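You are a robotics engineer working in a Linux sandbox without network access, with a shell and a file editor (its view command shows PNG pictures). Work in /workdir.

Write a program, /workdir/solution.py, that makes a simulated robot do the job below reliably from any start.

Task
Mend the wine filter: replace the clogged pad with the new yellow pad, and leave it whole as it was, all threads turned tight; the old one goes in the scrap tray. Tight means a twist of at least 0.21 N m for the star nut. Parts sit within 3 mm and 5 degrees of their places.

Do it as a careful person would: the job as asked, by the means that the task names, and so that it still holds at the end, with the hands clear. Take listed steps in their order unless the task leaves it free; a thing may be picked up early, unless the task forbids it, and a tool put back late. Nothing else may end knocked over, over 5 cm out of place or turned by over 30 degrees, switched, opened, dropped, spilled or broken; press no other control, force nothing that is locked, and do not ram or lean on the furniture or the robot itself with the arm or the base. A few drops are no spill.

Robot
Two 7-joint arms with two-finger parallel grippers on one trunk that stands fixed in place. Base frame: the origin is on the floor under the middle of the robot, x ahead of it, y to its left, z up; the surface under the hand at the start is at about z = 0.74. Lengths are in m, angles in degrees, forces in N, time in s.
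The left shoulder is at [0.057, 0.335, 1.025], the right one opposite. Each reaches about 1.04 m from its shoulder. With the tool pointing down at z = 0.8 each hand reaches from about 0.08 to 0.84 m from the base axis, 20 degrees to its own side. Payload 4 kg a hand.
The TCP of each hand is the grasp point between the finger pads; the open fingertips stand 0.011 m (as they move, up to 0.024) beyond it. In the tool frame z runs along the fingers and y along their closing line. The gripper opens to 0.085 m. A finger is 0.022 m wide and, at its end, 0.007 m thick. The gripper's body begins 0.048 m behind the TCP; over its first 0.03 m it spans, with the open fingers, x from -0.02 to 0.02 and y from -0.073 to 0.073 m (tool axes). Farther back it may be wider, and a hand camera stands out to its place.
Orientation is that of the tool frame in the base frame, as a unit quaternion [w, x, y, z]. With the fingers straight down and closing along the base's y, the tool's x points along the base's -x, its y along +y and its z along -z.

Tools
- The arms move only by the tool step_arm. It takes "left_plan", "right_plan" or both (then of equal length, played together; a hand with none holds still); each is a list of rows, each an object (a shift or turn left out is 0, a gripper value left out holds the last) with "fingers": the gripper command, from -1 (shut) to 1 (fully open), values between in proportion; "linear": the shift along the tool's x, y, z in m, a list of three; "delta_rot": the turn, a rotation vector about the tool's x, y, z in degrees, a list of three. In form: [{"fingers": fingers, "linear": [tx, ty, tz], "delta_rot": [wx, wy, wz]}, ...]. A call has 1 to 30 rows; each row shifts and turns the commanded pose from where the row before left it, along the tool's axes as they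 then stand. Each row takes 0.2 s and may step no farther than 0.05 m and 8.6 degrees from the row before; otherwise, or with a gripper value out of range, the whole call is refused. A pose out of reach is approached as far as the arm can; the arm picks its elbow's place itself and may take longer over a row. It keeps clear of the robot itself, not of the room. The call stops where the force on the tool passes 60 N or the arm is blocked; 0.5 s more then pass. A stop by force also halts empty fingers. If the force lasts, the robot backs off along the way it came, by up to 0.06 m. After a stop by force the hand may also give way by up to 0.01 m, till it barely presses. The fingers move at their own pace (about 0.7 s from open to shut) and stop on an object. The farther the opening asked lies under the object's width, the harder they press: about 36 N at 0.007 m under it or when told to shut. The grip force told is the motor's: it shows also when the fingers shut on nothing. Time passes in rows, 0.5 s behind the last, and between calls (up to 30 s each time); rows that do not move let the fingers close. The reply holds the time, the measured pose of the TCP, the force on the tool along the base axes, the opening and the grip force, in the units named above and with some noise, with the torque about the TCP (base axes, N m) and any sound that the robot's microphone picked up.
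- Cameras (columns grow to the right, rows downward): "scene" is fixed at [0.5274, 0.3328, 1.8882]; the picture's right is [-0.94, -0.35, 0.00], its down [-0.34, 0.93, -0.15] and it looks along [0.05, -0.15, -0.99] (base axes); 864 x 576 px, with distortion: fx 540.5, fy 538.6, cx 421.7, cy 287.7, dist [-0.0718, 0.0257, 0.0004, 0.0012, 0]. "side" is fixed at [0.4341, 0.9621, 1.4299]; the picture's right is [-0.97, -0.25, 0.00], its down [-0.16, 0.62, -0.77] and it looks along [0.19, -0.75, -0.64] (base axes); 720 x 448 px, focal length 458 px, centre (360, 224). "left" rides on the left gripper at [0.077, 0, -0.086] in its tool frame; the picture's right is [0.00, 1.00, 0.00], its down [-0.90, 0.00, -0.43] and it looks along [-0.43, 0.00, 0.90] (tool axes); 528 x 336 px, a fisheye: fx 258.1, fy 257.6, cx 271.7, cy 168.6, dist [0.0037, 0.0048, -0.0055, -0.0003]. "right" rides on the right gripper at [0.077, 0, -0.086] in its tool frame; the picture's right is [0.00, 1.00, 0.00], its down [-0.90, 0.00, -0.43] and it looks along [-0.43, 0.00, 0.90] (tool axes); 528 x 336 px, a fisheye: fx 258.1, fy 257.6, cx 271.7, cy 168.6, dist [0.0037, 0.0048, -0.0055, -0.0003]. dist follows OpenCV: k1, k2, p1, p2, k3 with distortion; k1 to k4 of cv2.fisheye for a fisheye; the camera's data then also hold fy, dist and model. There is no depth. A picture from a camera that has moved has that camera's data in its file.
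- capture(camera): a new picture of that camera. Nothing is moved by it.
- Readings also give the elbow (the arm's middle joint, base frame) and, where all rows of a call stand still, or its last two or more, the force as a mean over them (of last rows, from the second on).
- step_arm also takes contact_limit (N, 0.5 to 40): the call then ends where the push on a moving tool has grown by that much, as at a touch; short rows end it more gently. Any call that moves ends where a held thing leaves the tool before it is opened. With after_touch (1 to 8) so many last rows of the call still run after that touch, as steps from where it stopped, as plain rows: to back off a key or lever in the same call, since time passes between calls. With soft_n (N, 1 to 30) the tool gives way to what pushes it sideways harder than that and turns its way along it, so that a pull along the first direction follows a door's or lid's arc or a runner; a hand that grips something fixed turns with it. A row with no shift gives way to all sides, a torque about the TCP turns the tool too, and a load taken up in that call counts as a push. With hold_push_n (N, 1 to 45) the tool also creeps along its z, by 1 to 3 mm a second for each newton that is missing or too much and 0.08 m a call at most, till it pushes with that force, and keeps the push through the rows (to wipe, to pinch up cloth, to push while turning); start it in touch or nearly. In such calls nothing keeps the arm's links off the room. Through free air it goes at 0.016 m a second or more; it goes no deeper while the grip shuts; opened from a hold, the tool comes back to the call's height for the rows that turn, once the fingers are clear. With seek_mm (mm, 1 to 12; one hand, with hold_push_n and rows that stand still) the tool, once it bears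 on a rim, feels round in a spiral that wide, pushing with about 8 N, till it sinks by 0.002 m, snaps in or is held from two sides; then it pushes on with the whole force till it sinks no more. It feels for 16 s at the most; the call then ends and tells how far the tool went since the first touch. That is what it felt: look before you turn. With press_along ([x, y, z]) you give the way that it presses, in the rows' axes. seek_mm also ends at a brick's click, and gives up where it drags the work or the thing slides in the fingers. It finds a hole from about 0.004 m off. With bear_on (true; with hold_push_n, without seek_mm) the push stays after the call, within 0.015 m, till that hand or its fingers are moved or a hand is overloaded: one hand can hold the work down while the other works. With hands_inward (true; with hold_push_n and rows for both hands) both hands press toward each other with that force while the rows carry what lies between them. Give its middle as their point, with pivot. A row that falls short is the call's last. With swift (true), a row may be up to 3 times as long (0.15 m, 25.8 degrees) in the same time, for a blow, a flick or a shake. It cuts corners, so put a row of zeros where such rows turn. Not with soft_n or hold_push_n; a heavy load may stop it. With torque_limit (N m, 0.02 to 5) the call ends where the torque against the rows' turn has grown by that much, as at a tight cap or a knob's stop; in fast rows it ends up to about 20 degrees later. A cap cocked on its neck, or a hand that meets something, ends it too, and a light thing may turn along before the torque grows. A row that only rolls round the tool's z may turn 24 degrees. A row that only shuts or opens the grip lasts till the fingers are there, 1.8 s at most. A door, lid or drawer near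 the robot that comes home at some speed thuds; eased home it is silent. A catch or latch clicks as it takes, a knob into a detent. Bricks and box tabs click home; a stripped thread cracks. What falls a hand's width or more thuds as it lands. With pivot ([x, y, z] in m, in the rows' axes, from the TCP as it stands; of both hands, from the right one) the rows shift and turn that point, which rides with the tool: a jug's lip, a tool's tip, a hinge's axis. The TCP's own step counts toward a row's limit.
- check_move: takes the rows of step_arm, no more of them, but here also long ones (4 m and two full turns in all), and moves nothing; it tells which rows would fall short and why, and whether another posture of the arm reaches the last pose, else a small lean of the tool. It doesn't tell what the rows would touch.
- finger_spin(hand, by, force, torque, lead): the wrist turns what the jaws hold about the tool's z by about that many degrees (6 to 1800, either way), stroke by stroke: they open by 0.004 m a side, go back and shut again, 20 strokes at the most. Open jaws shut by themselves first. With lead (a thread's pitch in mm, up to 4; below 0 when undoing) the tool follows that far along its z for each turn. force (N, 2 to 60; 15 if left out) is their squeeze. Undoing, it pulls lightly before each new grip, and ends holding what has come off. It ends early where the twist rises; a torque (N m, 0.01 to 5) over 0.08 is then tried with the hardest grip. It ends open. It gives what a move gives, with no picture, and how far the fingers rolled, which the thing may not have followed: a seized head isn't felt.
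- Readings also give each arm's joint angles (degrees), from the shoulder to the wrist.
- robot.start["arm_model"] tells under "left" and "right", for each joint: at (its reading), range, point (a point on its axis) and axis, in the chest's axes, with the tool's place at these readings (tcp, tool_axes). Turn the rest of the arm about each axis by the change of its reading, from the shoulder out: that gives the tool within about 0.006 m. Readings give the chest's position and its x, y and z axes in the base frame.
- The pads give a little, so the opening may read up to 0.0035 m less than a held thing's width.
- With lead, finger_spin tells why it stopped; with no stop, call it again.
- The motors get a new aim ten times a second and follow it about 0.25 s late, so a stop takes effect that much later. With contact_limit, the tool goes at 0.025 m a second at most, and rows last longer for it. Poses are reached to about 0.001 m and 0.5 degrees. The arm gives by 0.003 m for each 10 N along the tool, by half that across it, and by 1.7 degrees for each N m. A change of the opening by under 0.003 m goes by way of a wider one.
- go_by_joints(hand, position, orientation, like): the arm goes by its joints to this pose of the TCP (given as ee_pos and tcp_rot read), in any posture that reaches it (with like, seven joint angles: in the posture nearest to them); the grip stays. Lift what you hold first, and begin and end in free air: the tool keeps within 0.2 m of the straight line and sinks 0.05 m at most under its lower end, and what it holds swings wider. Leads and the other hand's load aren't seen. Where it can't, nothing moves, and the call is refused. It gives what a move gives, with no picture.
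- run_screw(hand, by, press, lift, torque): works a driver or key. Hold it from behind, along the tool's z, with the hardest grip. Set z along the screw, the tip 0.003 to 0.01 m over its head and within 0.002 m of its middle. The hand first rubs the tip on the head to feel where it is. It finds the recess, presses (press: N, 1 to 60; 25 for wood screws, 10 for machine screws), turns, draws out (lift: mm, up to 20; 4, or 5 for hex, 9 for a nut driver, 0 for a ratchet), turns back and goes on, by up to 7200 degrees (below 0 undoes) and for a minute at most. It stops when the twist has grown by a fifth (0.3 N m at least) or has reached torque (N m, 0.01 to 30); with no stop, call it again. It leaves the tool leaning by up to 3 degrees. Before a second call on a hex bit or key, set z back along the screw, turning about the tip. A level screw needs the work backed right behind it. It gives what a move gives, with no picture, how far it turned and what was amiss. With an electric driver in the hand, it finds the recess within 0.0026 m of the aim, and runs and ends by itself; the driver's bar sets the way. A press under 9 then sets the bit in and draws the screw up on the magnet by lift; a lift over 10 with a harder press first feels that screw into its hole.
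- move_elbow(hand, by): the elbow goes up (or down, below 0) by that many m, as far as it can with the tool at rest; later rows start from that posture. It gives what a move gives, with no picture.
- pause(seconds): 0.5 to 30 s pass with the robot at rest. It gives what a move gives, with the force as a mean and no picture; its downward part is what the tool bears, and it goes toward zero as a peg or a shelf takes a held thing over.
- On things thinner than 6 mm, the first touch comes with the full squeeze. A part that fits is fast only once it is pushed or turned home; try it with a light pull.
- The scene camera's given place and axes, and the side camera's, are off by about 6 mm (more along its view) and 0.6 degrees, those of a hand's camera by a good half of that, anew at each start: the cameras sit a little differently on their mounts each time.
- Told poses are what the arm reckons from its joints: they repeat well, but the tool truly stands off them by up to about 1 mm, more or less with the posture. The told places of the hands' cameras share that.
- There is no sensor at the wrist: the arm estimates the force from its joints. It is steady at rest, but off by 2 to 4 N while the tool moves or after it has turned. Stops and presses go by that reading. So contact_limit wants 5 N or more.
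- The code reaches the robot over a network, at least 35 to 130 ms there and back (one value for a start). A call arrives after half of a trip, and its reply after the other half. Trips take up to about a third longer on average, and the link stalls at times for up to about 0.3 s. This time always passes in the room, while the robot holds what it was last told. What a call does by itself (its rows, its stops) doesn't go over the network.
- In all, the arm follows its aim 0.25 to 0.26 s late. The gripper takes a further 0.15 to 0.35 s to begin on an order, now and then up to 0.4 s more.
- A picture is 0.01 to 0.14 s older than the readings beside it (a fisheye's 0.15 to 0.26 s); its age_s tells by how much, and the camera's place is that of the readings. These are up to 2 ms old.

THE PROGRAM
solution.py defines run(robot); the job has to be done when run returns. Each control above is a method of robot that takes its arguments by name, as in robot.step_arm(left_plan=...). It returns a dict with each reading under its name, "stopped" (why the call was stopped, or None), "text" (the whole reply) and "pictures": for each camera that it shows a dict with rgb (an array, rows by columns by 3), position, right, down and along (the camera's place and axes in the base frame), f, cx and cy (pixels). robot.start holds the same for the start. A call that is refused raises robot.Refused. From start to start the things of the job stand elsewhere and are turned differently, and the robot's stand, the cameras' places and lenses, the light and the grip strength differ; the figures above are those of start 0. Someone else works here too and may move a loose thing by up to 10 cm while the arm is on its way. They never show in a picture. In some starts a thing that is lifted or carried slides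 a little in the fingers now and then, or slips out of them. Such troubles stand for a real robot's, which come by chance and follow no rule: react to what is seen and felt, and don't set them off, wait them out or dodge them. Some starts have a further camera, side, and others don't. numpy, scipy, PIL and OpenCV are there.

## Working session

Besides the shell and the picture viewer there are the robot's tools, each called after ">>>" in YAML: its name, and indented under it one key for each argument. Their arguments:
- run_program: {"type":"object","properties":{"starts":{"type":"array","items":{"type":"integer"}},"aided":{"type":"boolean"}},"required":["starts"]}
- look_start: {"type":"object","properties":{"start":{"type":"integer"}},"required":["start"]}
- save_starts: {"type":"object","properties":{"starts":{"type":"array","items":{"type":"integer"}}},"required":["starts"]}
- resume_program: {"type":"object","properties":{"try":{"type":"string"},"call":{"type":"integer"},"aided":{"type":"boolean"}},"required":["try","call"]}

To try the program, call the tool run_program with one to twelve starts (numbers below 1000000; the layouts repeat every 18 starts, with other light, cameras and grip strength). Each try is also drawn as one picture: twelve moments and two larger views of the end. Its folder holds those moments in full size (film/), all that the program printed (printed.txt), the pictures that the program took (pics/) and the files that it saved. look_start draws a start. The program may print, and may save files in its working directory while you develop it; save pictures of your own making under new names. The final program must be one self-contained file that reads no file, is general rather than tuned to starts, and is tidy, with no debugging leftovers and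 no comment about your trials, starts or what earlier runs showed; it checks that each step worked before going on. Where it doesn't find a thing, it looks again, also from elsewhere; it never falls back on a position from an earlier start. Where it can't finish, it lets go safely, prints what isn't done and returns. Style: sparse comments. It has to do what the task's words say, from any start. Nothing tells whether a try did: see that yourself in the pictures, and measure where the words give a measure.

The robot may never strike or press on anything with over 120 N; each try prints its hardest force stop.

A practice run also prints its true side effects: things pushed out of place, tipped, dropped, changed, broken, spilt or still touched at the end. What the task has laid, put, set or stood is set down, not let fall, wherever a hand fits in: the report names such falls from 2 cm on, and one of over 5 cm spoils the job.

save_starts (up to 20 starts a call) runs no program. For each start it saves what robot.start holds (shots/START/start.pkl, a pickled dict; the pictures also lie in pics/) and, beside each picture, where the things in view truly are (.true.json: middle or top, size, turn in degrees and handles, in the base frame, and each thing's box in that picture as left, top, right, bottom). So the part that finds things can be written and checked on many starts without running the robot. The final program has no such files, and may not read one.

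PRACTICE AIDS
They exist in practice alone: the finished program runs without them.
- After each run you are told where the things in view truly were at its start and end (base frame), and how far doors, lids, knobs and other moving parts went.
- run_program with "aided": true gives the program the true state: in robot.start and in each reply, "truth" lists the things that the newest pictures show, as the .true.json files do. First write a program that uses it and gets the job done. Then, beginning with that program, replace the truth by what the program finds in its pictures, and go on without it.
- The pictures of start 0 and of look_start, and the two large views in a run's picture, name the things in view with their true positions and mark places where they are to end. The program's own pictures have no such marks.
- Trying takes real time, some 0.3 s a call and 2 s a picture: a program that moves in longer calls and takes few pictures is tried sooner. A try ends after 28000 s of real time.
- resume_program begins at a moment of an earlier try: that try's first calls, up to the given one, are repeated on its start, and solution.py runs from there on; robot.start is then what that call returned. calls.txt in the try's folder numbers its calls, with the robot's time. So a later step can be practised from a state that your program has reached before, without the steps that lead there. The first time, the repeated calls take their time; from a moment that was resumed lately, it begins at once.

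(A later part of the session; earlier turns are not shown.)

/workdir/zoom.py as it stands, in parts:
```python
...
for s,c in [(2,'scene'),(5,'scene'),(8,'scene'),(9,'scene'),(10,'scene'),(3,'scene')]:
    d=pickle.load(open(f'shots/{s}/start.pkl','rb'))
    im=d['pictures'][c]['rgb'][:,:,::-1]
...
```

View /workdir/pics/m.png

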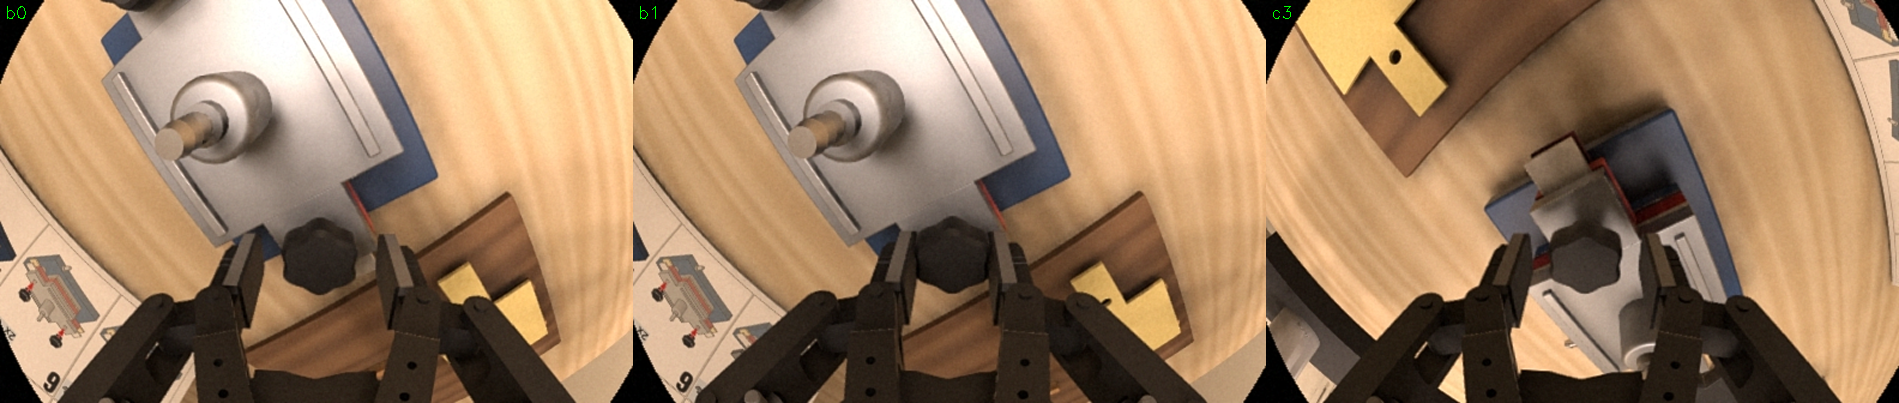

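```bash
cd /workdir; cat > dev/lib0.py <<'E'
import numpy as np, pickle, time
from scipy.spatial.transform import Rotation as Rot
np.set_printoptions(precision=4,suppress=True,linewidth=200)
def quat(q): return Rot.from_quat([q[1],q[2],q[3],q[0]]).as_matrix()
def Rz(a): return Rot.from_euler('z',a,degrees=True).as_matrix()
def Ry(a): return Rot.from_euler('y',a,degrees=True).as_matrix()
DOWN=np.diag([-1.,1,-1])
T0=time.time()
class A:
    def __init__(s,robot,side,sh):
        s.r=robot;s.side=side;s.sh=sh
        if side+'_ee_pos' not in sh['last']: sh['last']=robot.pause(seconds=0.5)
        s.sync()
    def sync(s): s.cp,s.cR=s.p,s.R
    @property
    def p(s): return np.array(s.sh['last'][s.side+'_ee_pos'])
    @property
    def R(s): return quat(s.sh['last'][s.side+'_tcp_rot'])
    def g(s,k): return s.sh['last'][s.side+'_'+k]
    def note(s,r,tag=''):
        s.sh['last']=r
        if 'truth' in r and r['truth']: s.sh['truth']=r['truth']
        ex=[l for l in r['text'].split('\n') if not l.startswith(('left_','right_','time','chest','left joints allow','right joints allow'))]
        print(tag,'t%.1f/%d'%(r['time'],time.time()-T0),s.p,'e',np.round((s.p-s.cp)*1e3,1),np.round(Rot.from_matrix(s.R@s.cR.T).as_rotvec(degrees=True),1),'j7',s.g('joint angles')[6],'F',s.g('force'),'T',s.g('wrist_torque'),'w',s.g('grip_width'),s.g('finger_force'),r['stopped'] or '', ex or '')
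        return r
    def rows(s,p,R,step=0.04,rot=8,fingers=None):
        p0,R0=s.cp,s.cR
        p=np.array(p,float)
        if R is None:R=R0
        w=Rot.from_matrix(R0.T@R).as_rotvec(degrees=True)
        n=max(1,int(np.ceil(max(np.linalg.norm(p-p0)/step,np.linalg.norm(w)/rot))))
        rows=[];Rc=R0
        for i in range(n):
            row={'linear':list(Rc.T@(p-p0)/n),'delta_rot':list(w/n)}
            if fingers is not None: row['fingers']=fingers
            rows.append(row);Rc=Rc@Rot.from_rotvec(w/n,degrees=True).as_matrix()
        return rows
    def play(s,rows,tag='',**k):
        for i in range(0,len(rows),30):
            for row in rows[i:i+30]:
                s.cp=s.cp+s.cR@np.array(row.get('linear',[0,0,0.])); s.cR=s.cR@Rot.from_rotvec(row.get('delta_rot',[0,0,0.]),degrees=True).as_matrix()
            r=s.note(s.r.step_arm(**{s.side+'_plan':rows[i:i+30]},**k),tag)
            if r['stopped'] or 'out of reach' in r['text'] or 'hold_push_n' in k or 'soft_n' in k: s.sync();break
        return r
    def go(s,p,R=None,step=0.04,rot=8,fingers=None,**k):
        return s.play(s.rows(p,R,step,rot,fingers),'go',**k)
    def roll(s,a,dz=0,step=24,**k):
        n=int(np.ceil(abs(a)/step))
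        return s.play([{'delta_rot':[0,0,a/n],'linear':[0,0,dz/n]}]*n,'roll%d'%a,**k)
    def grip(s,w):
        f=-1 if w<=0 else min(1,2*w/0.085-1)
        return s.play([{'fingers':f}],'grip%.3f'%w)
    def cap(s,name,cam=None):
        r=s.r.capture(camera=cam or s.side)
        if 'truth' in r and r['truth']: s.sh['truth']=r['truth']
        r=dict(r); r['before']={k:v for k,v in s.sh['last'].items() if k!='pictures'}
        pickle.dump(r,open(name+'.pkl','wb'))
        return r
def things(sh,name):
    return [x for x in sh['truth'] if x['name']==name]
def tr(sh,*names):
    print('   TRUTH',[(x['name'],x['centre'],x['yaw'],x['tilt']) for x in sh['truth'] if x['name'] in names])
E
cat dev/lib0.py > solution.py; cat >> solution.py <<'E'
def run(robot):
    print('wall',time.time())
    sh={'last':robot.start,'truth':robot.start['truth']}
    L=A(robot,'left',sh)
    h=things(sh,'filter head')[0]; c=np.array(h['centre']); yaw=h['yaw']+90
    nuts=sorted([np.array(n['centre']) for n in things(sh,'star nut')],key=lambda n:-n[1])
    n=nuts[0]
    R=Rz(yaw+30)@DOWN
    L.go([n[0],n[1],0.9],R,fingers=0.1)
    for i in range(6): L.play([{'linear':[0.0002,0.0002,0],'delta_rot':[0,0,0.1]}],'tiny')
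    L.play([{}]*10,'still')
    L.go([n[0],n[1],0.9],R)
    k=(174-L.g('joint angles')[6]-3)//60
    if k: L.roll(60*k)
    L.go([n[0],n[1],0.84],step=0.02)
    for k in range(3):
        L.grip(0.024 if k else 0.02)
        L.roll(-300,-0.00104,step=24 if k<2 else 25,**({'swift':True} if k==2 else {}))
        L.grip(0.041)
        L.roll(300,step=24 if k<2 else 60,**({'swift':True} if k==2 else {}))
    L.cap('c'); tr(sh,'star nut','filter base')
    print('wall',time.time())
E
```

```text
(no output)
```

>>> run_program:
  starts: [16,0,2]
  aided: true

```text
start 16: the program crashed; ended at 45 s after 22 calls; force stops 0; side effects: none; picture: runs/004_start16/film.png
truly, at the start (base frame, m): filter base middle [0.596, 0.187, 0.78], turned -96.0 degrees; yellow pad middle [0.569, 0.474, 0.764], turned -87.0 degrees; red filter plate middle [0.61, 0.186, 0.786], turned -96.0 degrees; white pad middle [0.61, 0.186, 0.794], turned -96.0 degrees; filter head middle [0.61, 0.186, 0.832], turned -96.0 degrees; star nut middle [0.618, 0.256, 0.821], turned -96.0 degrees; star nut middle [0.602, 0.116, 0.821], turned -96.0 degrees; clogged pad middle [0.61, 0.186, 0.778], turned -96.0 degrees; scrap top [0.625, -0.152, 0.744], turned -68.0 degrees; scrap tray middle [0.625, -0.152, 0.751], turned -68.0 degrees
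truly, at the end (base frame, m): filter base middle [0.596, 0.187, 0.78], turned -96.0 degrees; yellow pad middle [0.569, 0.474, 0.764], turned -87.0 degrees; red filter plate middle [0.61, 0.186, 0.786], turned -96.0 degrees; white pad middle [0.61, 0.186, 0.794], turned -96.0 degrees; filter head middle [0.61, 0.186, 0.832], turned -96.0 degrees; star nut middle [0.618, 0.256, 0.824], turned 84.0 degrees; star nut middle [0.602, 0.116, 0.821], turned -96.0 degrees; clogged pad middle [0.61, 0.186, 0.778], turned -96.0 degrees; scrap top [0.625, -0.152, 0.744], turned -68.0 degrees; pad board middle [0.644, 0.478, 0.751], turned -87.0 degrees; wine filter leaflet middle [0.942, 0.139, 0.873], turned -84.0 degrees; scrap tray middle [0.625, -0.152, 0.751], turned -68.0 degrees
.8  
roll-300 t18.5/34 [0.618  0.2545 0.8404] e [ 0.  -1.5 -0.6] [-0.1 -0.2  0.1] j7 -113.1 F [-0.7, -2.5, -0.7] T [-0.12, -0.21, 0.12] w 0.0285 33.9  
grip0.041 t19.6/39 [0.618  0.2559 0.8414] e [ 0.  -0.1  0.4] [-0.1 -0.2  0.1] j7 -113.1 F [-0.2, -1.0, 1.5] T [0.22, -0.22, 0.08] w 0.0414 0.1  
roll300 t24.4/43 [0.6181 0.2564 0.8416] e [0.1 0.4 0.6] [-0.1 -0.2 -0.1] j7 112.0 F [0.4, -1.3, 0.5] T [0.36, -0.05, 0.12] w 0.0414 0.0  
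grip0.024 t25.8/48 [0.6182 0.2561 0.8411] e [0.2 0.1 0.1] [-0.1  0.1  0. ] j7 112.1 F [-0.7, -2.1, 1.7] T [0.54, -0.22, 0.19] w 0.0285 16.7  
roll-300 t30.5/66 [0.6184 0.2546 0.8417] e [ 0.4 -1.4 -0.4] [-0.2 -0.2  0.1] j7 -115.3 F [-2.3, -2.9, 1.2] T [0.18, -0.18, -0.05] w 0.0285 16.7  
grip0.041 t31.7/70 [0.6181 0.2555 0.8425] e [ 0.1 -0.5  0.4] [-0.2 -0.3  0.3] j7 -115.3 F [-0.5, -2.2, 1.2] T [0.45, -0.26, 0.1] w 0.0407 0.0  
roll300 t36.6/75 [0.6183 0.2567 0.8421] e [0.3 0.7 0. ] [-0.1 -0.   0.1] j7 110.1 F [1.0, -0.3, 1.3] T [0.26, 0.08, 0.15] w 0.0407 0.0  
grip0.024 t38.5/82 [0.6184 0.2562 0.8419] e [ 0.4  0.2 -0.2] [-0.1 -0.   0.2] j7 110.0 F [0.8, -0.6, 1.2] T [0.17, 0.02, 0.18] w 0.0285 16.9  
roll-300 t43.3/98 [0.6181 0.2544 0.8429] e [ 0.1 -1.6 -0.2] [-0.2 -0.2  0.1] j7 -113.9 F [-0.8, -3.5, -1.6] T [-0.03, 0.0, 0.02] w 0.0285 17.0  
grip0.041 t44.9/103 [0.6182 0.2544 0.843 ] e [ 0.2 -1.6 -0.1] [-0.1 -0.2  0.4] j7 -114.1 F [1.2, -2.0, 2.8] T [0.31, 0.05, -0.04] w 0.0407 0.0  
Traceback (most recent call last):
  File "solution.py", line 82, in run
    L.roll(300,step=24 if k<2 else 60,**({'swift':True} if k==2 else {}))
    ~~~~~~^^^^^^^^^^^^^^^^^^^^^^^^^^^^^^^^^^^^^^^^^^^^^^^^^^^^^^^^^^^^^^^
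  File "solution.py", line 49, in roll
    return s.play([{'delta_rot':[0,0,a/n],'linear':[0,0,dz/n]}]*n,'roll%d'%a,**k)
           ~~~~~~^^^^^^^^^^^^^^^^^^^^^^^^^^^^^^^^^^^^^^^^^^^^^^^^^^^^^^^^^^^^^^^^
  File "solution.py", line 42, in play
    r=s.note(s.r.step_arm(**{s.side+'_plan':rows[i:i+30]},**k),tag)
             ~~~~~~~~~~~~^^^^^^^^^^^^^^^^^^^^^^^^^^^^^^^^^^^^^
Refused: row 1 steps farther than a row can; nothing moved

start 0: the program crashed; ended at 47 s after 22 calls; force stops 0; side effects: none; picture: runs/004_start0/film.png
truly, at the start (base frame, m): filter base middle [0.699, 0.195, 0.78], turned -96.0 degrees; yellow pad middle [0.582, 0.49, 0.764], turned -87.0 degrees; red filter plate middle [0.713, 0.193, 0.786], turned -96.0 degrees; white pad middle [0.713, 0.193, 0.794], turned -96.0 degrees; filter head middle [0.713, 0.193, 0.832], turned -96.0 degrees; star nut middle [0.719, 0.263, 0.821], turned -96.0 degrees; star nut middle [0.706, 0.124, 0.821], turned -96.0 degrees; clogged pad middle [0.713, 0.193, 0.778], turned -96.0 degrees; scrap top [0.624, -0.158, 0.744], turned -98.0 degrees; scrap tray middle [0.624, -0.158, 0.751], turned -98.0 degrees
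truly, at the end (base frame, m): filter base middle [0.699, 0.195, 0.78], turned -96.0 degrees; yellow pad middle [0.582, 0.49, 0.764], turned -87.0 degrees; red filter plate middle [0.713, 0.193, 0.786], turned -96.0 degrees; white pad middle [0.713, 0.193, 0.794], turned -96.0 degrees; filter head middle [0.713, 0.193, 0.832], turned -96.0 degrees; star nut middle [0.719, 0.263, 0.824], turned 84.0 degrees; star nut middle [0.706, 0.124, 0.821], turned -96.0 degrees; clogged pad middle [0.713, 0.193, 0.778], turned -96.0 degrees; scrap top [0.624, -0.158, 0.744], turned -98.0 degrees; wine filter leaflet middle [0.933, 0.233, 0.873], turned -92.0 degrees; pad board middle [0.656, 0.494, 0.751], turned -87.0 degrees; scrap tray middle [0.624, -0.158, 0.751], turned -98.0 degrees
83 35.1  
roll-300 t18.9/36 [0.7193 0.2625 0.8412] e [ 0.3 -0.5  0.2] [-0.1 -0.1  0.4] j7 -129.7 F [3.2, -1.7, -0.5] T [-0.26, 0.1, -0.1] w 0.0283 35.1  
grip0.041 t20.1/40 [0.7191 0.2635 0.8415] e [0.1 0.5 0.5] [-0.2 -0.2 -0. ] j7 -129.3 F [1.2, -1.2, -0.6] T [-0.07, -0.01, -0.1] w 0.0416 0.0  
roll300 t25.4/46 [0.7192 0.2634 0.8417] e [0.2 0.4 0.7] [ 0.  -0.1 -0.2] j7 129.7 F [1.1, -0.2, -0.6] T [-0.16, 0.05, -0.01] w 0.0416 0.0  
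grip0.024 t27.2/52 [0.7193 0.2631 0.8413] e [0.3 0.1 0.3] [-0.1 -0.1 -0.1] j7 129.7 F [0.2, -0.5, 0.3] T [-0.17, -0.08, -0.04] w 0.0283 17.4  
roll-300 t32.5/72 [0.7191 0.2629 0.8421] e [ 0.1 -0.1  0. ] [-0.1 -0.1  0.1] j7 -128.9 F [2.6, -2.1, 0.3] T [-0.17, 0.02, -0.14] w 0.0283 16.8  
grip0.041 t33.8/76 [0.7192 0.2635 0.8428] e [0.2 0.5 0.7] [-0.1 -0.1  0.1] j7 -128.8 F [1.6, 0.2, 0.7] T [-0.27, 0.06, -0.15] w 0.0409 0.1  
roll300 t39.1/82 [0.7191 0.2635 0.8422] e [0.1 0.5 0.1] [-0.1 -0.1  0. ] j7 127.7 F [0.3, -0.7, 0.9] T [-0.14, -0.17, -0.09] w 0.0409 0.0  
grip0.024 t40.2/85 [0.7195 0.2631 0.8423] e [0.5 0.1 0.2] [-0.1 -0.1 -0.1] j7 127.9 F [0.8, -0.4, 0.3] T [-0.22, -0.15, -0.06] w 0.0283 17.4  
roll-300 t45.5/101 [0.7193 0.2627 0.8433] e [ 0.3 -0.3  0.2] [-0.2 -0.2 -0. ] j7 -127.6 F [1.7, -3.2, -0.5] T [0.14, -0.08, -0.1] w 0.0283 17.6  
grip0.041 t46.6/105 [0.7191 0.2638 0.8444] e [0.1 0.8 1.3] [ 0.1 -0.1 -0. ] j7 -127.7 F [1.6, -0.8, 0.8] T [0.02, 0.08, -0.14] w 0.0416 0.1  
Traceback (most recent call last):
  File "solution.py", line 82, in run
    L.roll(300,step=24 if k<2 else 60,**({'swift':True} if k==2 else {}))
    ~~~~~~^^^^^^^^^^^^^^^^^^^^^^^^^^^^^^^^^^^^^^^^^^^^^^^^^^^^^^^^^^^^^^^
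  File "solution.py", line 49, in roll
    return s.play([{'delta_rot':[0,0,a/n],'linear':[0,0,dz/n]}]*n,'roll%d'%a,**k)
           ~~~~~~^^^^^^^^^^^^^^^^^^^^^^^^^^^^^^^^^^^^^^^^^^^^^^^^^^^^^^^^^^^^^^^^
  File "solution.py", line 42, in play
    r=s.note(s.r.step_arm(**{s.side+'_plan':rows[i:i+30]},**k),tag)
             ~~~~~~~~~~~~^^^^^^^^^^^^^^^^^^^^^^^^^^^^^^^^^^^^^
Refused: row 1 steps farther than a row can; nothing moved

start 2: the program crashed; ended at 46 s after 23 calls; force stops 0; side effects: none; picture: runs/004_start2/film.png
truly, at the start (base frame, m): filter base middle [0.526, 0.166, 0.78], turned -55.0 degrees; yellow pad middle [0.558, 0.487, 0.764], turned -89.0 degrees; red filter plate middle [0.537, 0.174, 0.786], turned -55.0 degrees; white pad middle [0.537, 0.174, 0.794], turned -55.0 degrees; filter head middle [0.537, 0.174, 0.832], turned -55.0 degrees; star nut middle [0.497, 0.231, 0.821], turned -55.0 degrees; star nut middle [0.578, 0.117, 0.821], turned -55.0 degrees; clogged pad middle [0.537, 0.174, 0.778], turned -55.0 degrees; scrap top [0.572, -0.155, 0.744], turned -69.0 degrees; scrap tray middle [0.572, -0.155, 0.751], turned -69.0 degrees
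truly, at the end (base frame, m): filter base middle [0.526, 0.166, 0.78], turned -55.0 degrees; yellow pad middle [0.558, 0.487, 0.764], turned -89.0 degrees; red filter plate middle [0.537, 0.174, 0.786], turned -55.0 degrees; white pad middle [0.537, 0.174, 0.794], turned -55.0 degrees; filter head middle [0.537, 0.174, 0.832], turned -55.0 degrees; star nut middle [0.497, 0.231, 0.824], turned 125.0 degrees; star nut middle [0.578, 0.117, 0.821], turned -55.0 degrees; clogged pad middle [0.537, 0.174, 0.778], turned -55.0 degrees; scrap top [0.572, -0.155, 0.744], turned -69.0 degrees; pad board middle [0.633, 0.488, 0.751], turned -89.0 degrees; scrap tray middle [0.572, -0.155, 0.751], turned -69.0 degrees; wine filter leaflet middle [0.905, 0.153, 0.873], turned -90.0 degrees

roll-300 t20.3/40 [0.4972 0.2308 0.841 ] e [ 0.2 -0.2 -0. ] [-0.2 -0.   0.2] j7 -89.2 F [-2.5, -0.4, -3.7] T [0.13, 0.24, -0.1] w 0.0285 30.5  
grip0.041 t21.7/45 [0.4972 0.2308 0.8411] e [ 0.2 -0.2  0.1] [-0.2 -0.   0.2] j7 -89.4 F [0.2, -2.3, -1.5] T [0.37, 0.35, -0.11] w 0.0416 0.0  
roll300 t26.3/51 [0.4974 0.2316 0.8413] e [0.4 0.6 0.3] [-0.3 -0.2 -0.4] j7 112.5 F [-0.7, -1.1, -0.7] T [0.12, -0.1, -0.04] w 0.0416 0.0  
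grip0.024 t27.7/54 [0.4975 0.2313 0.8411] e [0.5 0.3 0.1] [ 0.1 -0.1  0. ] j7 112.1 F [-0.4, 0.0, -0.2] T [-0.01, -0.09, -0.07] w 0.0285 14.8  
roll-300 t32.2/73 [0.4972 0.2303 0.8419] e [ 0.2 -0.7 -0.2] [-0.2 -0.3  0.2] j7 -86.0 F [-3.3, -3.8, -5.2] T [0.34, -0.11, -0.05] w 0.0285 15.0  
grip0.041 t33.4/77 [0.497  0.2308 0.8428] e [ 0.  -0.2  0.7] [ 0.3 -0.2  0.2] j7 -86.5 F [-1.3, -2.6, -1.4] T [0.52, -0.04, -0.07] w 0.0406 0.1  
roll300 t38.0/83 [0.4974 0.2314 0.843 ] e [0.4 0.4 0.9] [-0.2 -0.  -0.2] j7 113.3 F [0.7, 0.9, 0.5] T [-0.14, 0.21, -0.03] w 0.0406 0.1  
grip0.024 t39.2/86 [0.4971 0.2315 0.8427] e [0.1 0.5 0.6] [ 0.1  0.  -0.1] j7 113.0 F [0.4, 1.4, 0.1] T [0.04, 0.17, -0.03] w 0.0285 14.1  
roll-300 t43.8/105 [0.4973 0.2306 0.8432] e [ 0.3 -0.4  0.1] [-0.  -0.3  0.1] j7 -87.7 F [-6.1, -1.3, -2.5] T [0.24, -0.17, -0.19] w 0.0285 13.8  
grip0.041 t45.6/111 [0.4976 0.2305 0.8433] e [ 0.6 -0.5  0.2] [-0.1 -0.4 -0.1] j7 -87.6 F [-1.6, -2.2, -0.3] T [0.38, -0.24, -0.07] w 0.0406 0.1  
Traceback (most recent call last):
  File "solution.py", line 82, in run
    L.roll(300,step=24 if k<2 else 60,**({'swift':True} if k==2 else {}))
    ~~~~~~^^^^^^^^^^^^^^^^^^^^^^^^^^^^^^^^^^^^^^^^^^^^^^^^^^^^^^^^^^^^^^^
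  File "solution.py", line 49, in roll
    return s.play([{'delta_rot':[0,0,a/n],'linear':[0,0,dz/n]}]*n,'roll%d'%a,**k)
           ~~~~~~^^^^^^^^^^^^^^^^^^^^^^^^^^^^^^^^^^^^^^^^^^^^^^^^^^^^^^^^^^^^^^^^
  File "solution.py", line 42, in play
    r=s.note(s.r.step_arm(**{s.side+'_plan':rows[i:i+30]},**k),tag)
             ~~~~~~~~~~~~^^^^^^^^^^^^^^^^^^^^^^^^^^^^^^^^^^^^^
Refused: row 1 steps farther than a row can; nothing moved
```

```bash
cd /workdir; head -qn1 runs/004*/printed.txt; head -14 runs/004_start16/printed.txt | cut -c1-230
```

```text
wall 1797973086.8540087
wall 1797973087.5192287
wall 1797973089.9422975
wall 1797973087.5192287
go t2.2/2 [0.6182 0.2555 0.8999] e [ 0.2 -0.5 -0.1] [-0.   0.1  0. ] j7 128.5 F [-0.6, -2.0, 2.5] T [0.31, -0.23, -0.04] w 0.0474 0.1  
tiny t3.0/3 [0.6181 0.2555 0.8997] e [ 0.4 -0.6 -0.3] [-0.   0.1  0.1] j7 128.5 F [-0.5, -2.1, 2.3] T [0.36, -0.22, -0.02] w 0.0474 0.1  
tiny t3.8/3 [0.6171 0.2556 0.8998] e [-0.4 -0.6 -0.2] [-0.   0.1  0.1] j7 128.5 F [0.3, -1.7, 1.5] T [0.3, -0.01, 0.11] w 0.0474 0.0  
tiny t4.5/4 [0.6172 0.2556 0.8998] e [-0.  -0.7 -0.2] [-0.   0.1  0.2] j7 128.5 F [0.3, -1.7, 1.5] T [0.35, -0.07, 0.15] w 0.0474 0.2  
tiny t5.3/5 [0.6171 0.2567 0.8998] e [ 0.2  0.3 -0.2] [-0.   0.1 -0.2] j7 129.0 F [0.9, -0.7, 1.0] T [0.17, 0.0, -0.02] w 0.0474 0.1  
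tiny t6.1/7 [0.6172 0.2568 0.8998] e [ 0.5  0.3 -0.2] [-0.   0.1 -0.1] j7 129.0 F [0.7, -0.6, 1.0] T [0.17, 0.0, -0.01] w 0.0474 0.1  
tiny t6.9/8 [0.6161 0.2564 0.8997] e [-0.3 -0.2 -0.3] [-0.   0.1  0. ] j7 128.9 F [1.3, -0.1, 1.0] T [0.03, -0.02, 0.09] w 0.0474 0.0  
still t9.4/10 [0.6161 0.2564 0.8996] e [-0.3 -0.2 -0.4] [-0.   0.1  0. ] j7 128.9 F [1.2, -0.3, 1.0] T [0.05, -0.01, 0.11] w 0.0474 0.0  
go t10.2/11 [0.6182 0.2557 0.9   ] e [ 0.2 -0.3  0. ] [-0.   0.1  0. ] j7 128.5 F [0.6, -0.9, 0.6] T [0.19, 0.02, -0.09] w 0.0474 0.1  
go t11.6/13 [0.6178 0.2556 0.8392] e [-0.2 -0.4 -0.8] [ 0.1  0.1 -0.1] j7 126.5 F [0.7, -0.6, 1.1] T [0.11, 0.02, 0.1] w 0.0474 0.0  
grip0.020 t13.5/17 [0.6178 0.2556 0.8394] e [-0.2 -0.4 -0.6] [-0.   0.1 -0.1] j7 126.4 F [0.1, -1.2, 1.5] T [0.26, -0.02, 0.09] w 0.0285 33.8  
roll-300 t18.5/34 [0.618  0.2545 0.8404] e [ 0.  -1.5 -0.6] [-0.1 -0.2  0.1] j7 -113.1 F [-0.7, -2.5, -0.7] T [-0.12, -0.21, 0.12] w 0.0285 33.9  
grip0.041 t19.6/39 [0.618  0.2559 0.8414] e [ 0.  -0.1  0.4] [-0.1 -0.2  0.1] j7 -113.1 F [-0.2, -1.0, 1.5] T [0.22, -0.22, 0.08] w 0.0414 0.1  
```

```bash
cd /workdir; cat dev/lib0.py > solution.py; cat >> solution.py <<'E'
def run(robot):
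    sh={'last':robot.start,'truth':robot.start['truth']}
    L=A(robot,'left',sh)
    h=things(sh,'filter head')[0]; c=np.array(h['centre']); yaw=h['yaw']+90
    nuts=sorted([np.array(n['centre']) for n in things(sh,'star nut')],key=lambda n:-n[1])
    for i,n in enumerate(nuts):
        R=Rz(yaw-30)@DOWN
        L.go([n[0],n[1],0.9],R,fingers=0.1)
        L.go([n[0],n[1],0.839],step=0.02)
        for k in range(16):
            L.grip(0.02)
            L.roll(-300,-0.00104)
            if k>=4:
                L.play([{}]*2,'still')
                f0=L.g('force')[2]
                L.play([{'linear':[0,0,-0.0015]}]*2+[{}]*2,'pull')
                if L.g('force')[2]-f0>-4: break
                L.play([{'linear':[0,0,0.003]}],'back')
            L.grip(0.041)
            L.roll(300)
        print('strokes',k+1)
        L.cap('n%d_0'%i); tr(sh,'star nut','filter base')
        L.go(L.cp+[0,0,0.05]); L.roll(150); L.roll(120)
        L.cap('n%d_1'%i); tr(sh,'star nut','filter base')
        L.go([0.42,0.0-0.08*i,0.9],Rz(0)@DOWN)
        L.go([0.42,0.0-0.08*i,0.785])
        L.go([0.42,0.0-0.08*i,0.76],step=0.002,contact_limit=6)
        L.cap('n%d_2'%i); tr(sh,'star nut','filter base')
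        L.grip(0.05)
        L.go(L.cp+[0,0,0.13])
        L.cap('n%d_3'%i); tr(sh,'star nut','filter base')
E
cat > dev/cam.py <<'E'
import numpy as np,cv2,pickle,json
def project(p,P):
    P=np.asarray(P,float)
    M=np.array([p['right'],p['down'],p['along']])
    c=(P-p['position'])@M.T
    x,y,z=c[...,0],c[...,1],c[...,2]
    fy=p.get('fy',p['f']); d=p.get('dist')
    if p.get('model')=='fisheye':
        r=np.hypot(x,y)+1e-12; th=np.arctan2(r,z); t2=th*th
        s=th*(1+t2*(d[0]+t2*(d[1]+t2*(d[2]+t2*d[3]))))/r
        u,v=x*s,y*s; bad=th>1.3
    else:
        u,v=x/z,y/z; r2=u*u+v*v; bad=(z<0)|(r2>1.5)
        if d is not None:
            k=1+r2*(d[0]+r2*(d[1]+r2*d[4]))
            u,v=u*k+2*d[2]*u*v+d[3]*(r2+2*u*u),v*k+d[2]*(r2+2*v*v)+2*d[3]*u*v
    o=np.stack([p['f']*u+p['cx'],fy*v+p['cy']],-1); o[bad]=-1000
    return o
def ortho(p,c,half,res,z,yaw=0):
    a=np.arange(-half[0],half[0],res);b=np.arange(-half[1],half[1],res)
    A,B=np.meshgrid(-a,-b,indexing='ij')
    cs,sn=np.cos(np.radians(yaw)),np.sin(np.radians(yaw))
    uv=project(p,np.stack([c[0]+cs*A-sn*B,c[1]+sn*A+cs*B,A*0+z],-1)).astype(np.float32)
    return cv2.remap(np.ascontiguousarray(p['rgb'][:,:,::-1]),uv[...,0],uv[...,1],cv2.INTER_CUBIC)
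def load(f):
    d=pickle.load(open(f,'rb')); return list(d['pictures'].values())[0],d
E
cat > dev/o1.py <<'E'
import sys; sys.path.insert(0,'dev')
from cam import *
ims=[]
for s in range(18):
    d=pickle.load(open(f'shots/{s}/start.pkl','rb'))
    im=ortho(d['pictures']['left'],(0.6,0.15),(0.45,0.65),0.0028,0.74)
    for x in (0.3,0.4): cv2.line(im,(0,int((1.05-x)/0.0028)),(2000,int((1.05-x)/0.0028)),(0,255,0),1)
    cv2.putText(im,str(s),(10,30),0,1,(0,255,0),2); ims.append(im)
ims+= [ims[0]*0]*2
cv2.imwrite('pics/m.png',np.vstack([np.hstack(ims[i:i+4]) for i in range(0,20,4)]))
E
python3 dev/o1.py
```

```text
(no output)
```

View /workdir/pics/m.png

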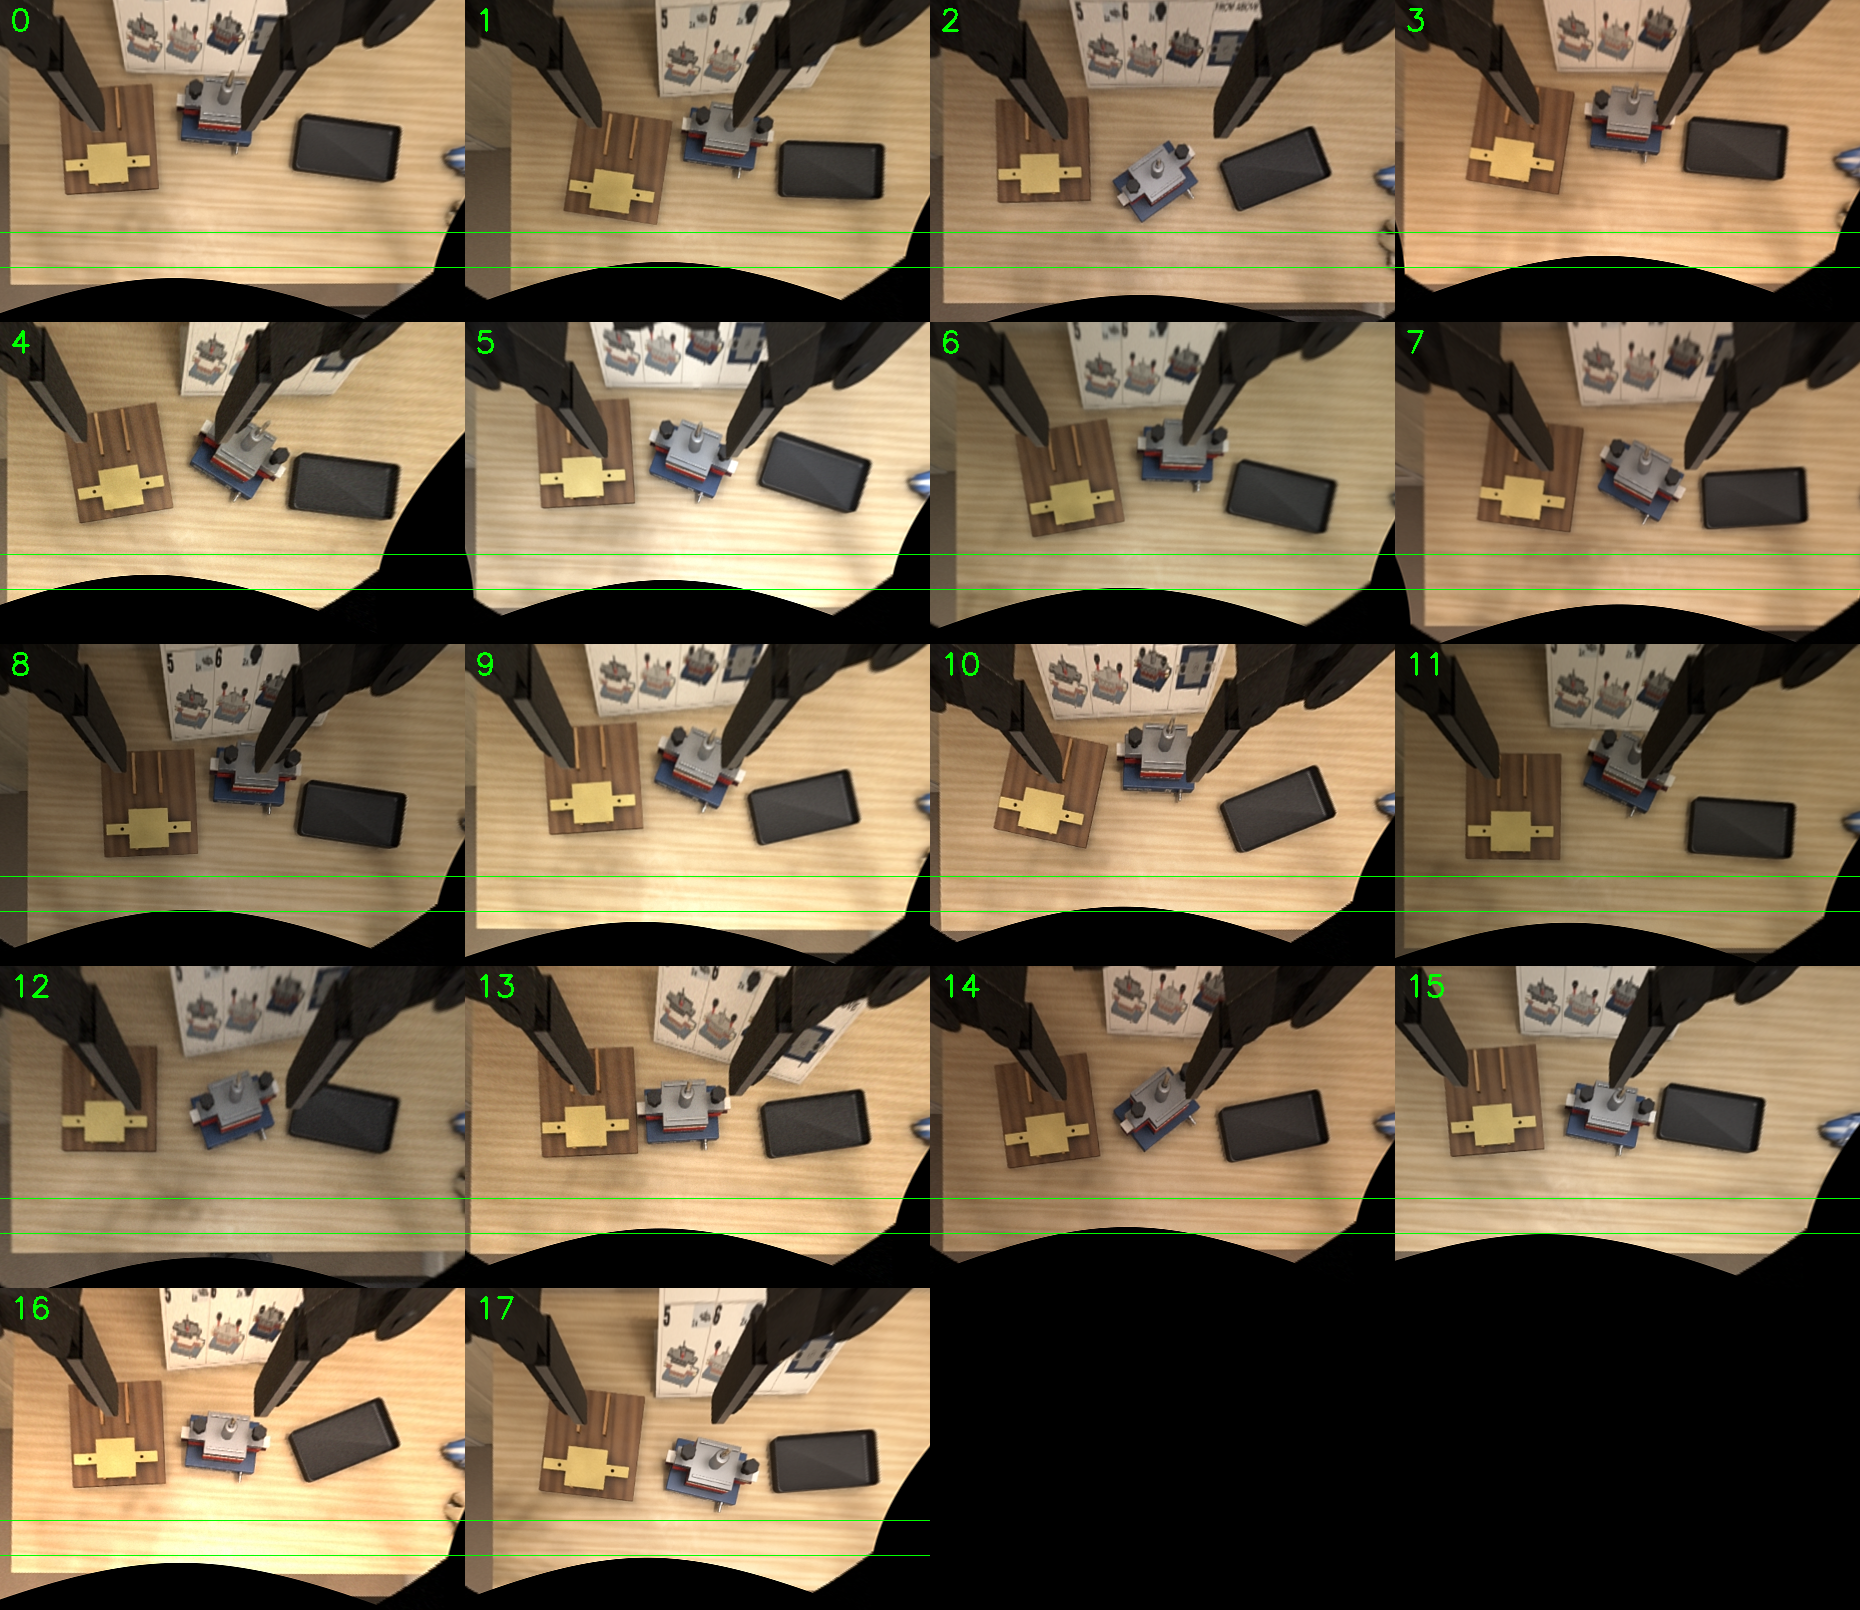

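>>> run_program:
  starts: [16]
  aided: true

```text
start 16: the program ran to its end; ended at 196 s after 78 calls; force stops 0; side effects: none; picture: runs/005_start16/film.png
truly, at the start (base frame, m): filter base middle [0.596, 0.187, 0.78], turned -96.0 degrees; yellow pad middle [0.569, 0.474, 0.764], turned -87.0 degrees; red filter plate middle [0.61, 0.186, 0.786], turned -96.0 degrees; white pad middle [0.61, 0.186, 0.794], turned -96.0 degrees; filter head middle [0.61, 0.186, 0.832], turned -96.0 degrees; star nut middle [0.618, 0.256, 0.821], turned -96.0 degrees; star nut middle [0.602, 0.116, 0.821], turned -96.0 degrees; clogged pad middle [0.61, 0.186, 0.778], turned -96.0 degrees; scrap top [0.625, -0.152, 0.744], turned -68.0 degrees; scrap tray middle [0.625, -0.152, 0.751], turned -68.0 degrees
truly, at the end (base frame, m): filter base middle [0.622, 0.201, 0.78], turned -87.0 degrees; yellow pad middle [0.569, 0.474, 0.764], turned -87.0 degrees; red filter plate middle [0.635, 0.202, 0.786], turned -87.0 degrees; white pad middle [0.635, 0.203, 0.794], turned -87.0 degrees; filter head middle [0.635, 0.203, 0.832], turned -87.0 degrees; star nut middle [0.631, 0.272, 0.826], turned 62.0 degrees; star nut middle [0.639, 0.132, 0.822], turned -165.0 degrees; clogged pad middle [0.635, 0.202, 0.778], turned -87.0 degrees; scrap top [0.625, -0.152, 0.744], turned -68.0 degrees; scrap tray middle [0.625, -0.152, 0.751], turned -68.0 degrees
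0), ('star nut', [0.631, 0.272, 0.826], 62.0, 0), ('star nut', [0.639, 0.132, 0.822], -165.0, 0)]
go t165.9/338 [0.602  0.1158 0.8988] e [ 0.  -0.2  1.6] [ 0.1 -0.5 -0.2] j7 -74.7 F [-0.2, -1.4, 3.0] T [0.28, -0.34, 0.23] w 0.0204 0.1  
roll150 t168.3/340 [0.6019 0.1164 0.8986] e [-0.1  0.4  1.4] [-0.  -0.3 -0.2] j7 18.7 F [0.1, -1.6, 5.2] T [0.38, -0.46, 0.35] w 0.0204 0.0  
roll120 t170.9/343 [0.6009 0.1154 0.8979] e [-1.1 -0.6  0.7] [-0.  -0.2  0. ] j7 127.8 F [-0.6, 0.3, 0.2] T [0.04, -0.14, 0.12] w 0.0204 0.1  
   TRUTH [('filter base', [0.622, 0.201, 0.78], -87.0, 0), ('star nut', [0.631, 0.272, 0.826], 62.0, 0), ('star nut', [0.639, 0.132, 0.822], -165.0, 0)]
go t172.6/346 [ 0.4924 -0.0022  0.8992] e [72.4 77.8 -0.8] [ 0.2 -0.6 -2.5] j7 104.5 F [0.1, 1.4, 0.0] T [-0.31, -0.03, 0.21] w 0.0204 0.0  ['left hand out of reach, approached as far as the arm can: row 5 (row 5: the arm would meet the other arm; short by 0.031 m and 1.0 degrees)']
go t173.3/347 [ 0.4928 -0.0018  0.899 ] e [ 72.8  78.2 114. ] [-0.1  0.1 -0. ] j7 104.6 F [0.6, 2.1, 0.1] T [-0.44, 0.0, 0.19] w 0.0204 0.1  ['left hand out of reach, approached as far as the arm can: row 1 (row 1: the arm would meet the other arm; short by 0.039 m and 0.0 degrees)']
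go t179.9/353 [ 0.4928 -0.0018  0.8991] e [24.8 26.7 47.5] [0. 0. 0.] j7 104.6 F [-0.5, -0.4, -0.4] T [0.13, -0.12, 0.03] w 0.0204 0.0  
go t186.5/358 [ 0.4928 -0.0018  0.8991] e [49.6 53.3 94.9] [0. 0. 0.] j7 104.6 F [0.1, -0.6, -0.2] T [0.09, 0.09, 0.04] w 0.0204 0.0  
go t192.7/363 [ 0.4928 -0.0018  0.8991] e [ 72.8  78.2 139.1] [0. 0. 0.] j7 104.6 F [-0.8, 0.3, 0.2] T [0.0, -0.09, -0.1] w 0.0204 0.1  
   TRUTH [('filter base', [0.622, 0.201, 0.78], -87.0, 0), ('star nut', [0.631, 0.272, 0.826], 62.0, 0), ('star nut', [0.639, 0.132, 0.822], -165.0, 0)]
grip0.050 t193.9/366 [ 0.4928 -0.0018  0.8991] e [ 72.8  78.2 139.1] [0. 0. 0.] j7 104.6 F [-1.0, 0.3, 0.3] T [-0.01, -0.1, -0.1] w 0.0503 0.0  
go t195.8/368 [0.4951 0.0058 0.9879] e [75.1 85.8 97.9] [ 2.6 -0.5  0.1] j7 109.3 F [-0.7, -0.5, 1.0] T [0.0, -0.23, -0.28] w 0.0503 0.1 stopped in row 4 (left hand): the arm was blocked (hand on the other arm); the commanded pose is now the measured one ['stops so far: 1', 'stopped in row 4 (left hand): the arm was blocked (hand on the other arm); the commanded pose is now the measured one']
   TRUTH [('filter base', [0.622, 0.201, 0.78], -87.0, 0), ('star nut', [0.631, 0.272, 0.826], 62.0, 0), ('star nut', [0.639, 0.132, 0.822], -165.0, 0)]
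```

```bash
cd /workdir; grep -n "" runs/005_start16/printed.txt | sed -n 19,46p | cut -c1-260
```

```text
19:grip0.020 t59.1/140 [0.6173 0.2555 0.8442] e [-0.7 -0.5  1. ] [ 0.1  0.2 -0.3] j7 165.0 F [-2.4, -0.5, -0.5] T [-0.34, 0.08, 0.02] w 0.0289 34.1  
20:roll-300 t63.9/156 [0.617  0.255  0.8448] e [-1.  -1.   0.6] [-0.1  0.1  0.2] j7 -57.8 F [-2.7, -2.6, 1.1] T [0.47, -0.14, 0.17] w 0.0285 33.8  
21:still t64.9/161 [0.617  0.255  0.8448] e [-1.  -1.   0.6] [-0.1  0.1  0.2] j7 -57.8 F [-1.8, -2.7, 0.8] T [0.42, -0.04, 0.12] w 0.0285 33.9  
22:pull t66.3/165 [0.6171 0.255  0.8448] e [-0.9 -1.  -2.4] [-0.1  0.1  0.3] j7 -58.0 F [-0.9, -3.2, -5.3] T [0.5, -0.22, 0.15] w 0.0285 33.7  
23:back t67.0/168 [0.6171 0.255  0.8448] e [-0.9 -1.   0.6] [-0.1  0.1  0.3] j7 -58.0 F [-3.1, -3.3, -0.1] T [0.58, -0.09, 0.1] w 0.0285 34.5  
24:grip0.041 t69.1/172 [0.6173 0.255  0.8452] e [-0.7 -1.   1. ] [-0.1 -0.1  0.3] j7 -58.1 F [1.2, -3.4, 3.8] T [0.7, -0.02, 0.19] w 0.0414 0.1  
25:roll300 t73.9/178 [0.618  0.2566 0.8457] e [0.  0.6 1.5] [ 0.   0.1 -0.4] j7 164.2 F [0.3, 1.1, -1.3] T [-0.3, 0.06, -0.1] w 0.0414 0.1  
26:grip0.020 t75.7/182 [0.6174 0.2554 0.8455] e [-0.6 -0.6  1.3] [-0.1  0.4  0.1] j7 163.9 F [-3.0, 0.4, -1.6] T [-0.22, 0.09, -0.03] w 0.0289 34.5  
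27:roll-300 t80.4/197 [0.6174 0.255  0.8461] e [-0.6 -1.   0.9] [-0.2  0.   0.3] j7 -55.6 F [-4.8, -2.8, 0.6] T [0.64, -0.18, 0.23] w 0.0285 34.2  
28:still t81.4/200 [0.6174 0.255  0.8461] e [-0.6 -1.   0.9] [-0.2  0.   0.3] j7 -55.6 F [-4.8, -2.9, 0.7] T [0.6, -0.21, 0.25] w 0.0285 33.5  
29:pull t82.8/204 [0.6174 0.255  0.8461] e [-0.6 -1.  -2.1] [-0.2  0.   0.4] j7 -55.7 F [-4.1, -3.0, -2.7] T [0.66, -0.28, 0.24] w 0.0285 34.3  
30:strokes 6
31:   TRUTH [('filter base', [0.597, 0.187, 0.78], -96.0, 0), ('star nut', [0.618, 0.256, 0.827], -95.0, 0), ('star nut', [0.602, 0.116, 0.821], -96.0, 0)]
32:go t83.8/209 [0.6172 0.2526 0.8857] e [ -0.8  -3.4 -12.5] [-0.4  0.1  0.1] j7 -57.6 F [2.8, -7.2, -23.3] T [0.66, -0.43, 0.2] w 0.0285 34.0  
33:roll150 t86.4/216 [0.618  0.2561 0.8879] e [  0.    0.1 -10.3] [-0.4  0.2 -0.2] j7 32.3 F [-1.0, -6.2, -20.6] T [0.25, -0.39, 0.31] w 0.0289 34.0  
34:roll120 t88.4/220 [0.6224 0.2565 0.9079] e [4.4 0.5 9.7] [-0.6 -1.  47.5] j7 97.8 F [0.6, -0.2, 1.9] T [0.03, -0.13, 0.1] w 0.0178 0.1 stopped in row 4 (left hand): the held thing left the tool; the commanded pose is now the measured one ['stopped in row 4 
35:   TRUTH [('filter base', [0.603, 0.212, 0.78], -99.0, 0), ('star nut', [0.627, 0.279, 0.826], 49.0, 0), ('star nut', [0.605, 0.141, 0.821], -99.0, 0)]
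36:go t90.8/225 [0.4206 0.0025 0.8997] e [ 0.6  2.5 -0.3] [0.1 0.3 0.3] j7 95.3 F [0.8, 1.7, 0.5] T [-0.22, 0.26, 0.07] w 0.0196 0.2  ['left hand out of reach, approached as far as the arm can: row 9 (row 9: the arm would meet the other arm; short by 0.003 m a
37:go t92.4/227 [0.4205 0.0001 0.8319] e [ 0.5  0.1 46.9] [-0.1  0.1  0. ] j7 99.2 F [0.0, -0.4, 0.8] T [0.12, 0.02, -0.14] w 0.0196 0.1  ['left hand out of reach, approached as far as the arm can: row 2 (row 2: the arm would meet the other arm; short by 0.008
38:go t99.6/234 [0.4205 0.0008 0.8283] e [ 0.4  0.8 56.3] [-0.1 -0.   0. ] j7 107.5 F [0.7, 0.1, -0.5] T [-0.07, 0.22, 0.04] w 0.0196 0.1  
39:go t101.4/236 [0.4205 0.0008 0.8283] e [ 0.5  0.8 68.3] [-0.1 -0.   0. ] j7 107.5 F [0.0, 0.2, 0.4] T [-0.07, 0.03, 0.0] w 0.0196 0.1  
40:   TRUTH [('filter base', [0.603, 0.212, 0.78], -99.0, 0), ('star nut', [0.627, 0.279, 0.826], 49.0, 0), ('star nut', [0.605, 0.141, 0.821], -99.0, 0)]
41:grip0.050 t102.6/239 [0.4205 0.0007 0.8283] e [ 0.5  0.7 68.3] [-0.1 -0.   0. ] j7 107.5 F [-0.1, 0.0, 0.6] T [-0.03, -0.01, 0.0] w 0.0496 0.0  
42:go t103.8/240 [0.4206 0.0009 0.8853] e [ 0.6  0.9 -4.7] [-0.1 -0.   0. ] j7 110.6 F [0.2, -0.2, 0.0] T [-0.06, -0.06, 0.04] w 0.0496 0.1  ['left hand out of reach, approached as far as the arm can: row 2 (row 2: the arm would meet the other arm; short by 0.
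43:   TRUTH [('filter base', [0.603, 0.212, 0.78], -99.0, 0), ('star nut', [0.627, 0.279, 0.826], 49.0, 0), ('star nut', [0.605, 0.141, 0.821], -99.0, 0)]
44:go t105.8/242 [0.6019 0.1159 0.9002] e [-0.1 -0.1  0.2] [ 0.1 -0.1 -0.2] j7 168.8 F [-0.4, 1.6, -1.9] T [-0.33, 0.01, -0.1] w 0.0466 0.1  
45:go t107.2/245 [0.6064 0.1207 0.8518] e [ 4.4  4.7 12.8] [ 1.1 -1.1  0.2] j7 166.3 F [1.2, 9.0, 17.0] T [0.12, -0.2, 0.06] w 0.0496 7.2  
46:grip0.020 t108.6/248 [0.6082 0.1231 0.8569] e [ 6.2  7.1 17.9] [ 1.6 -1.8  0.1] j7 166.3 F [1.7, 13.2, 24.5] T [0.31, -0.1, -0.13] w 0.0226 6.9  
```

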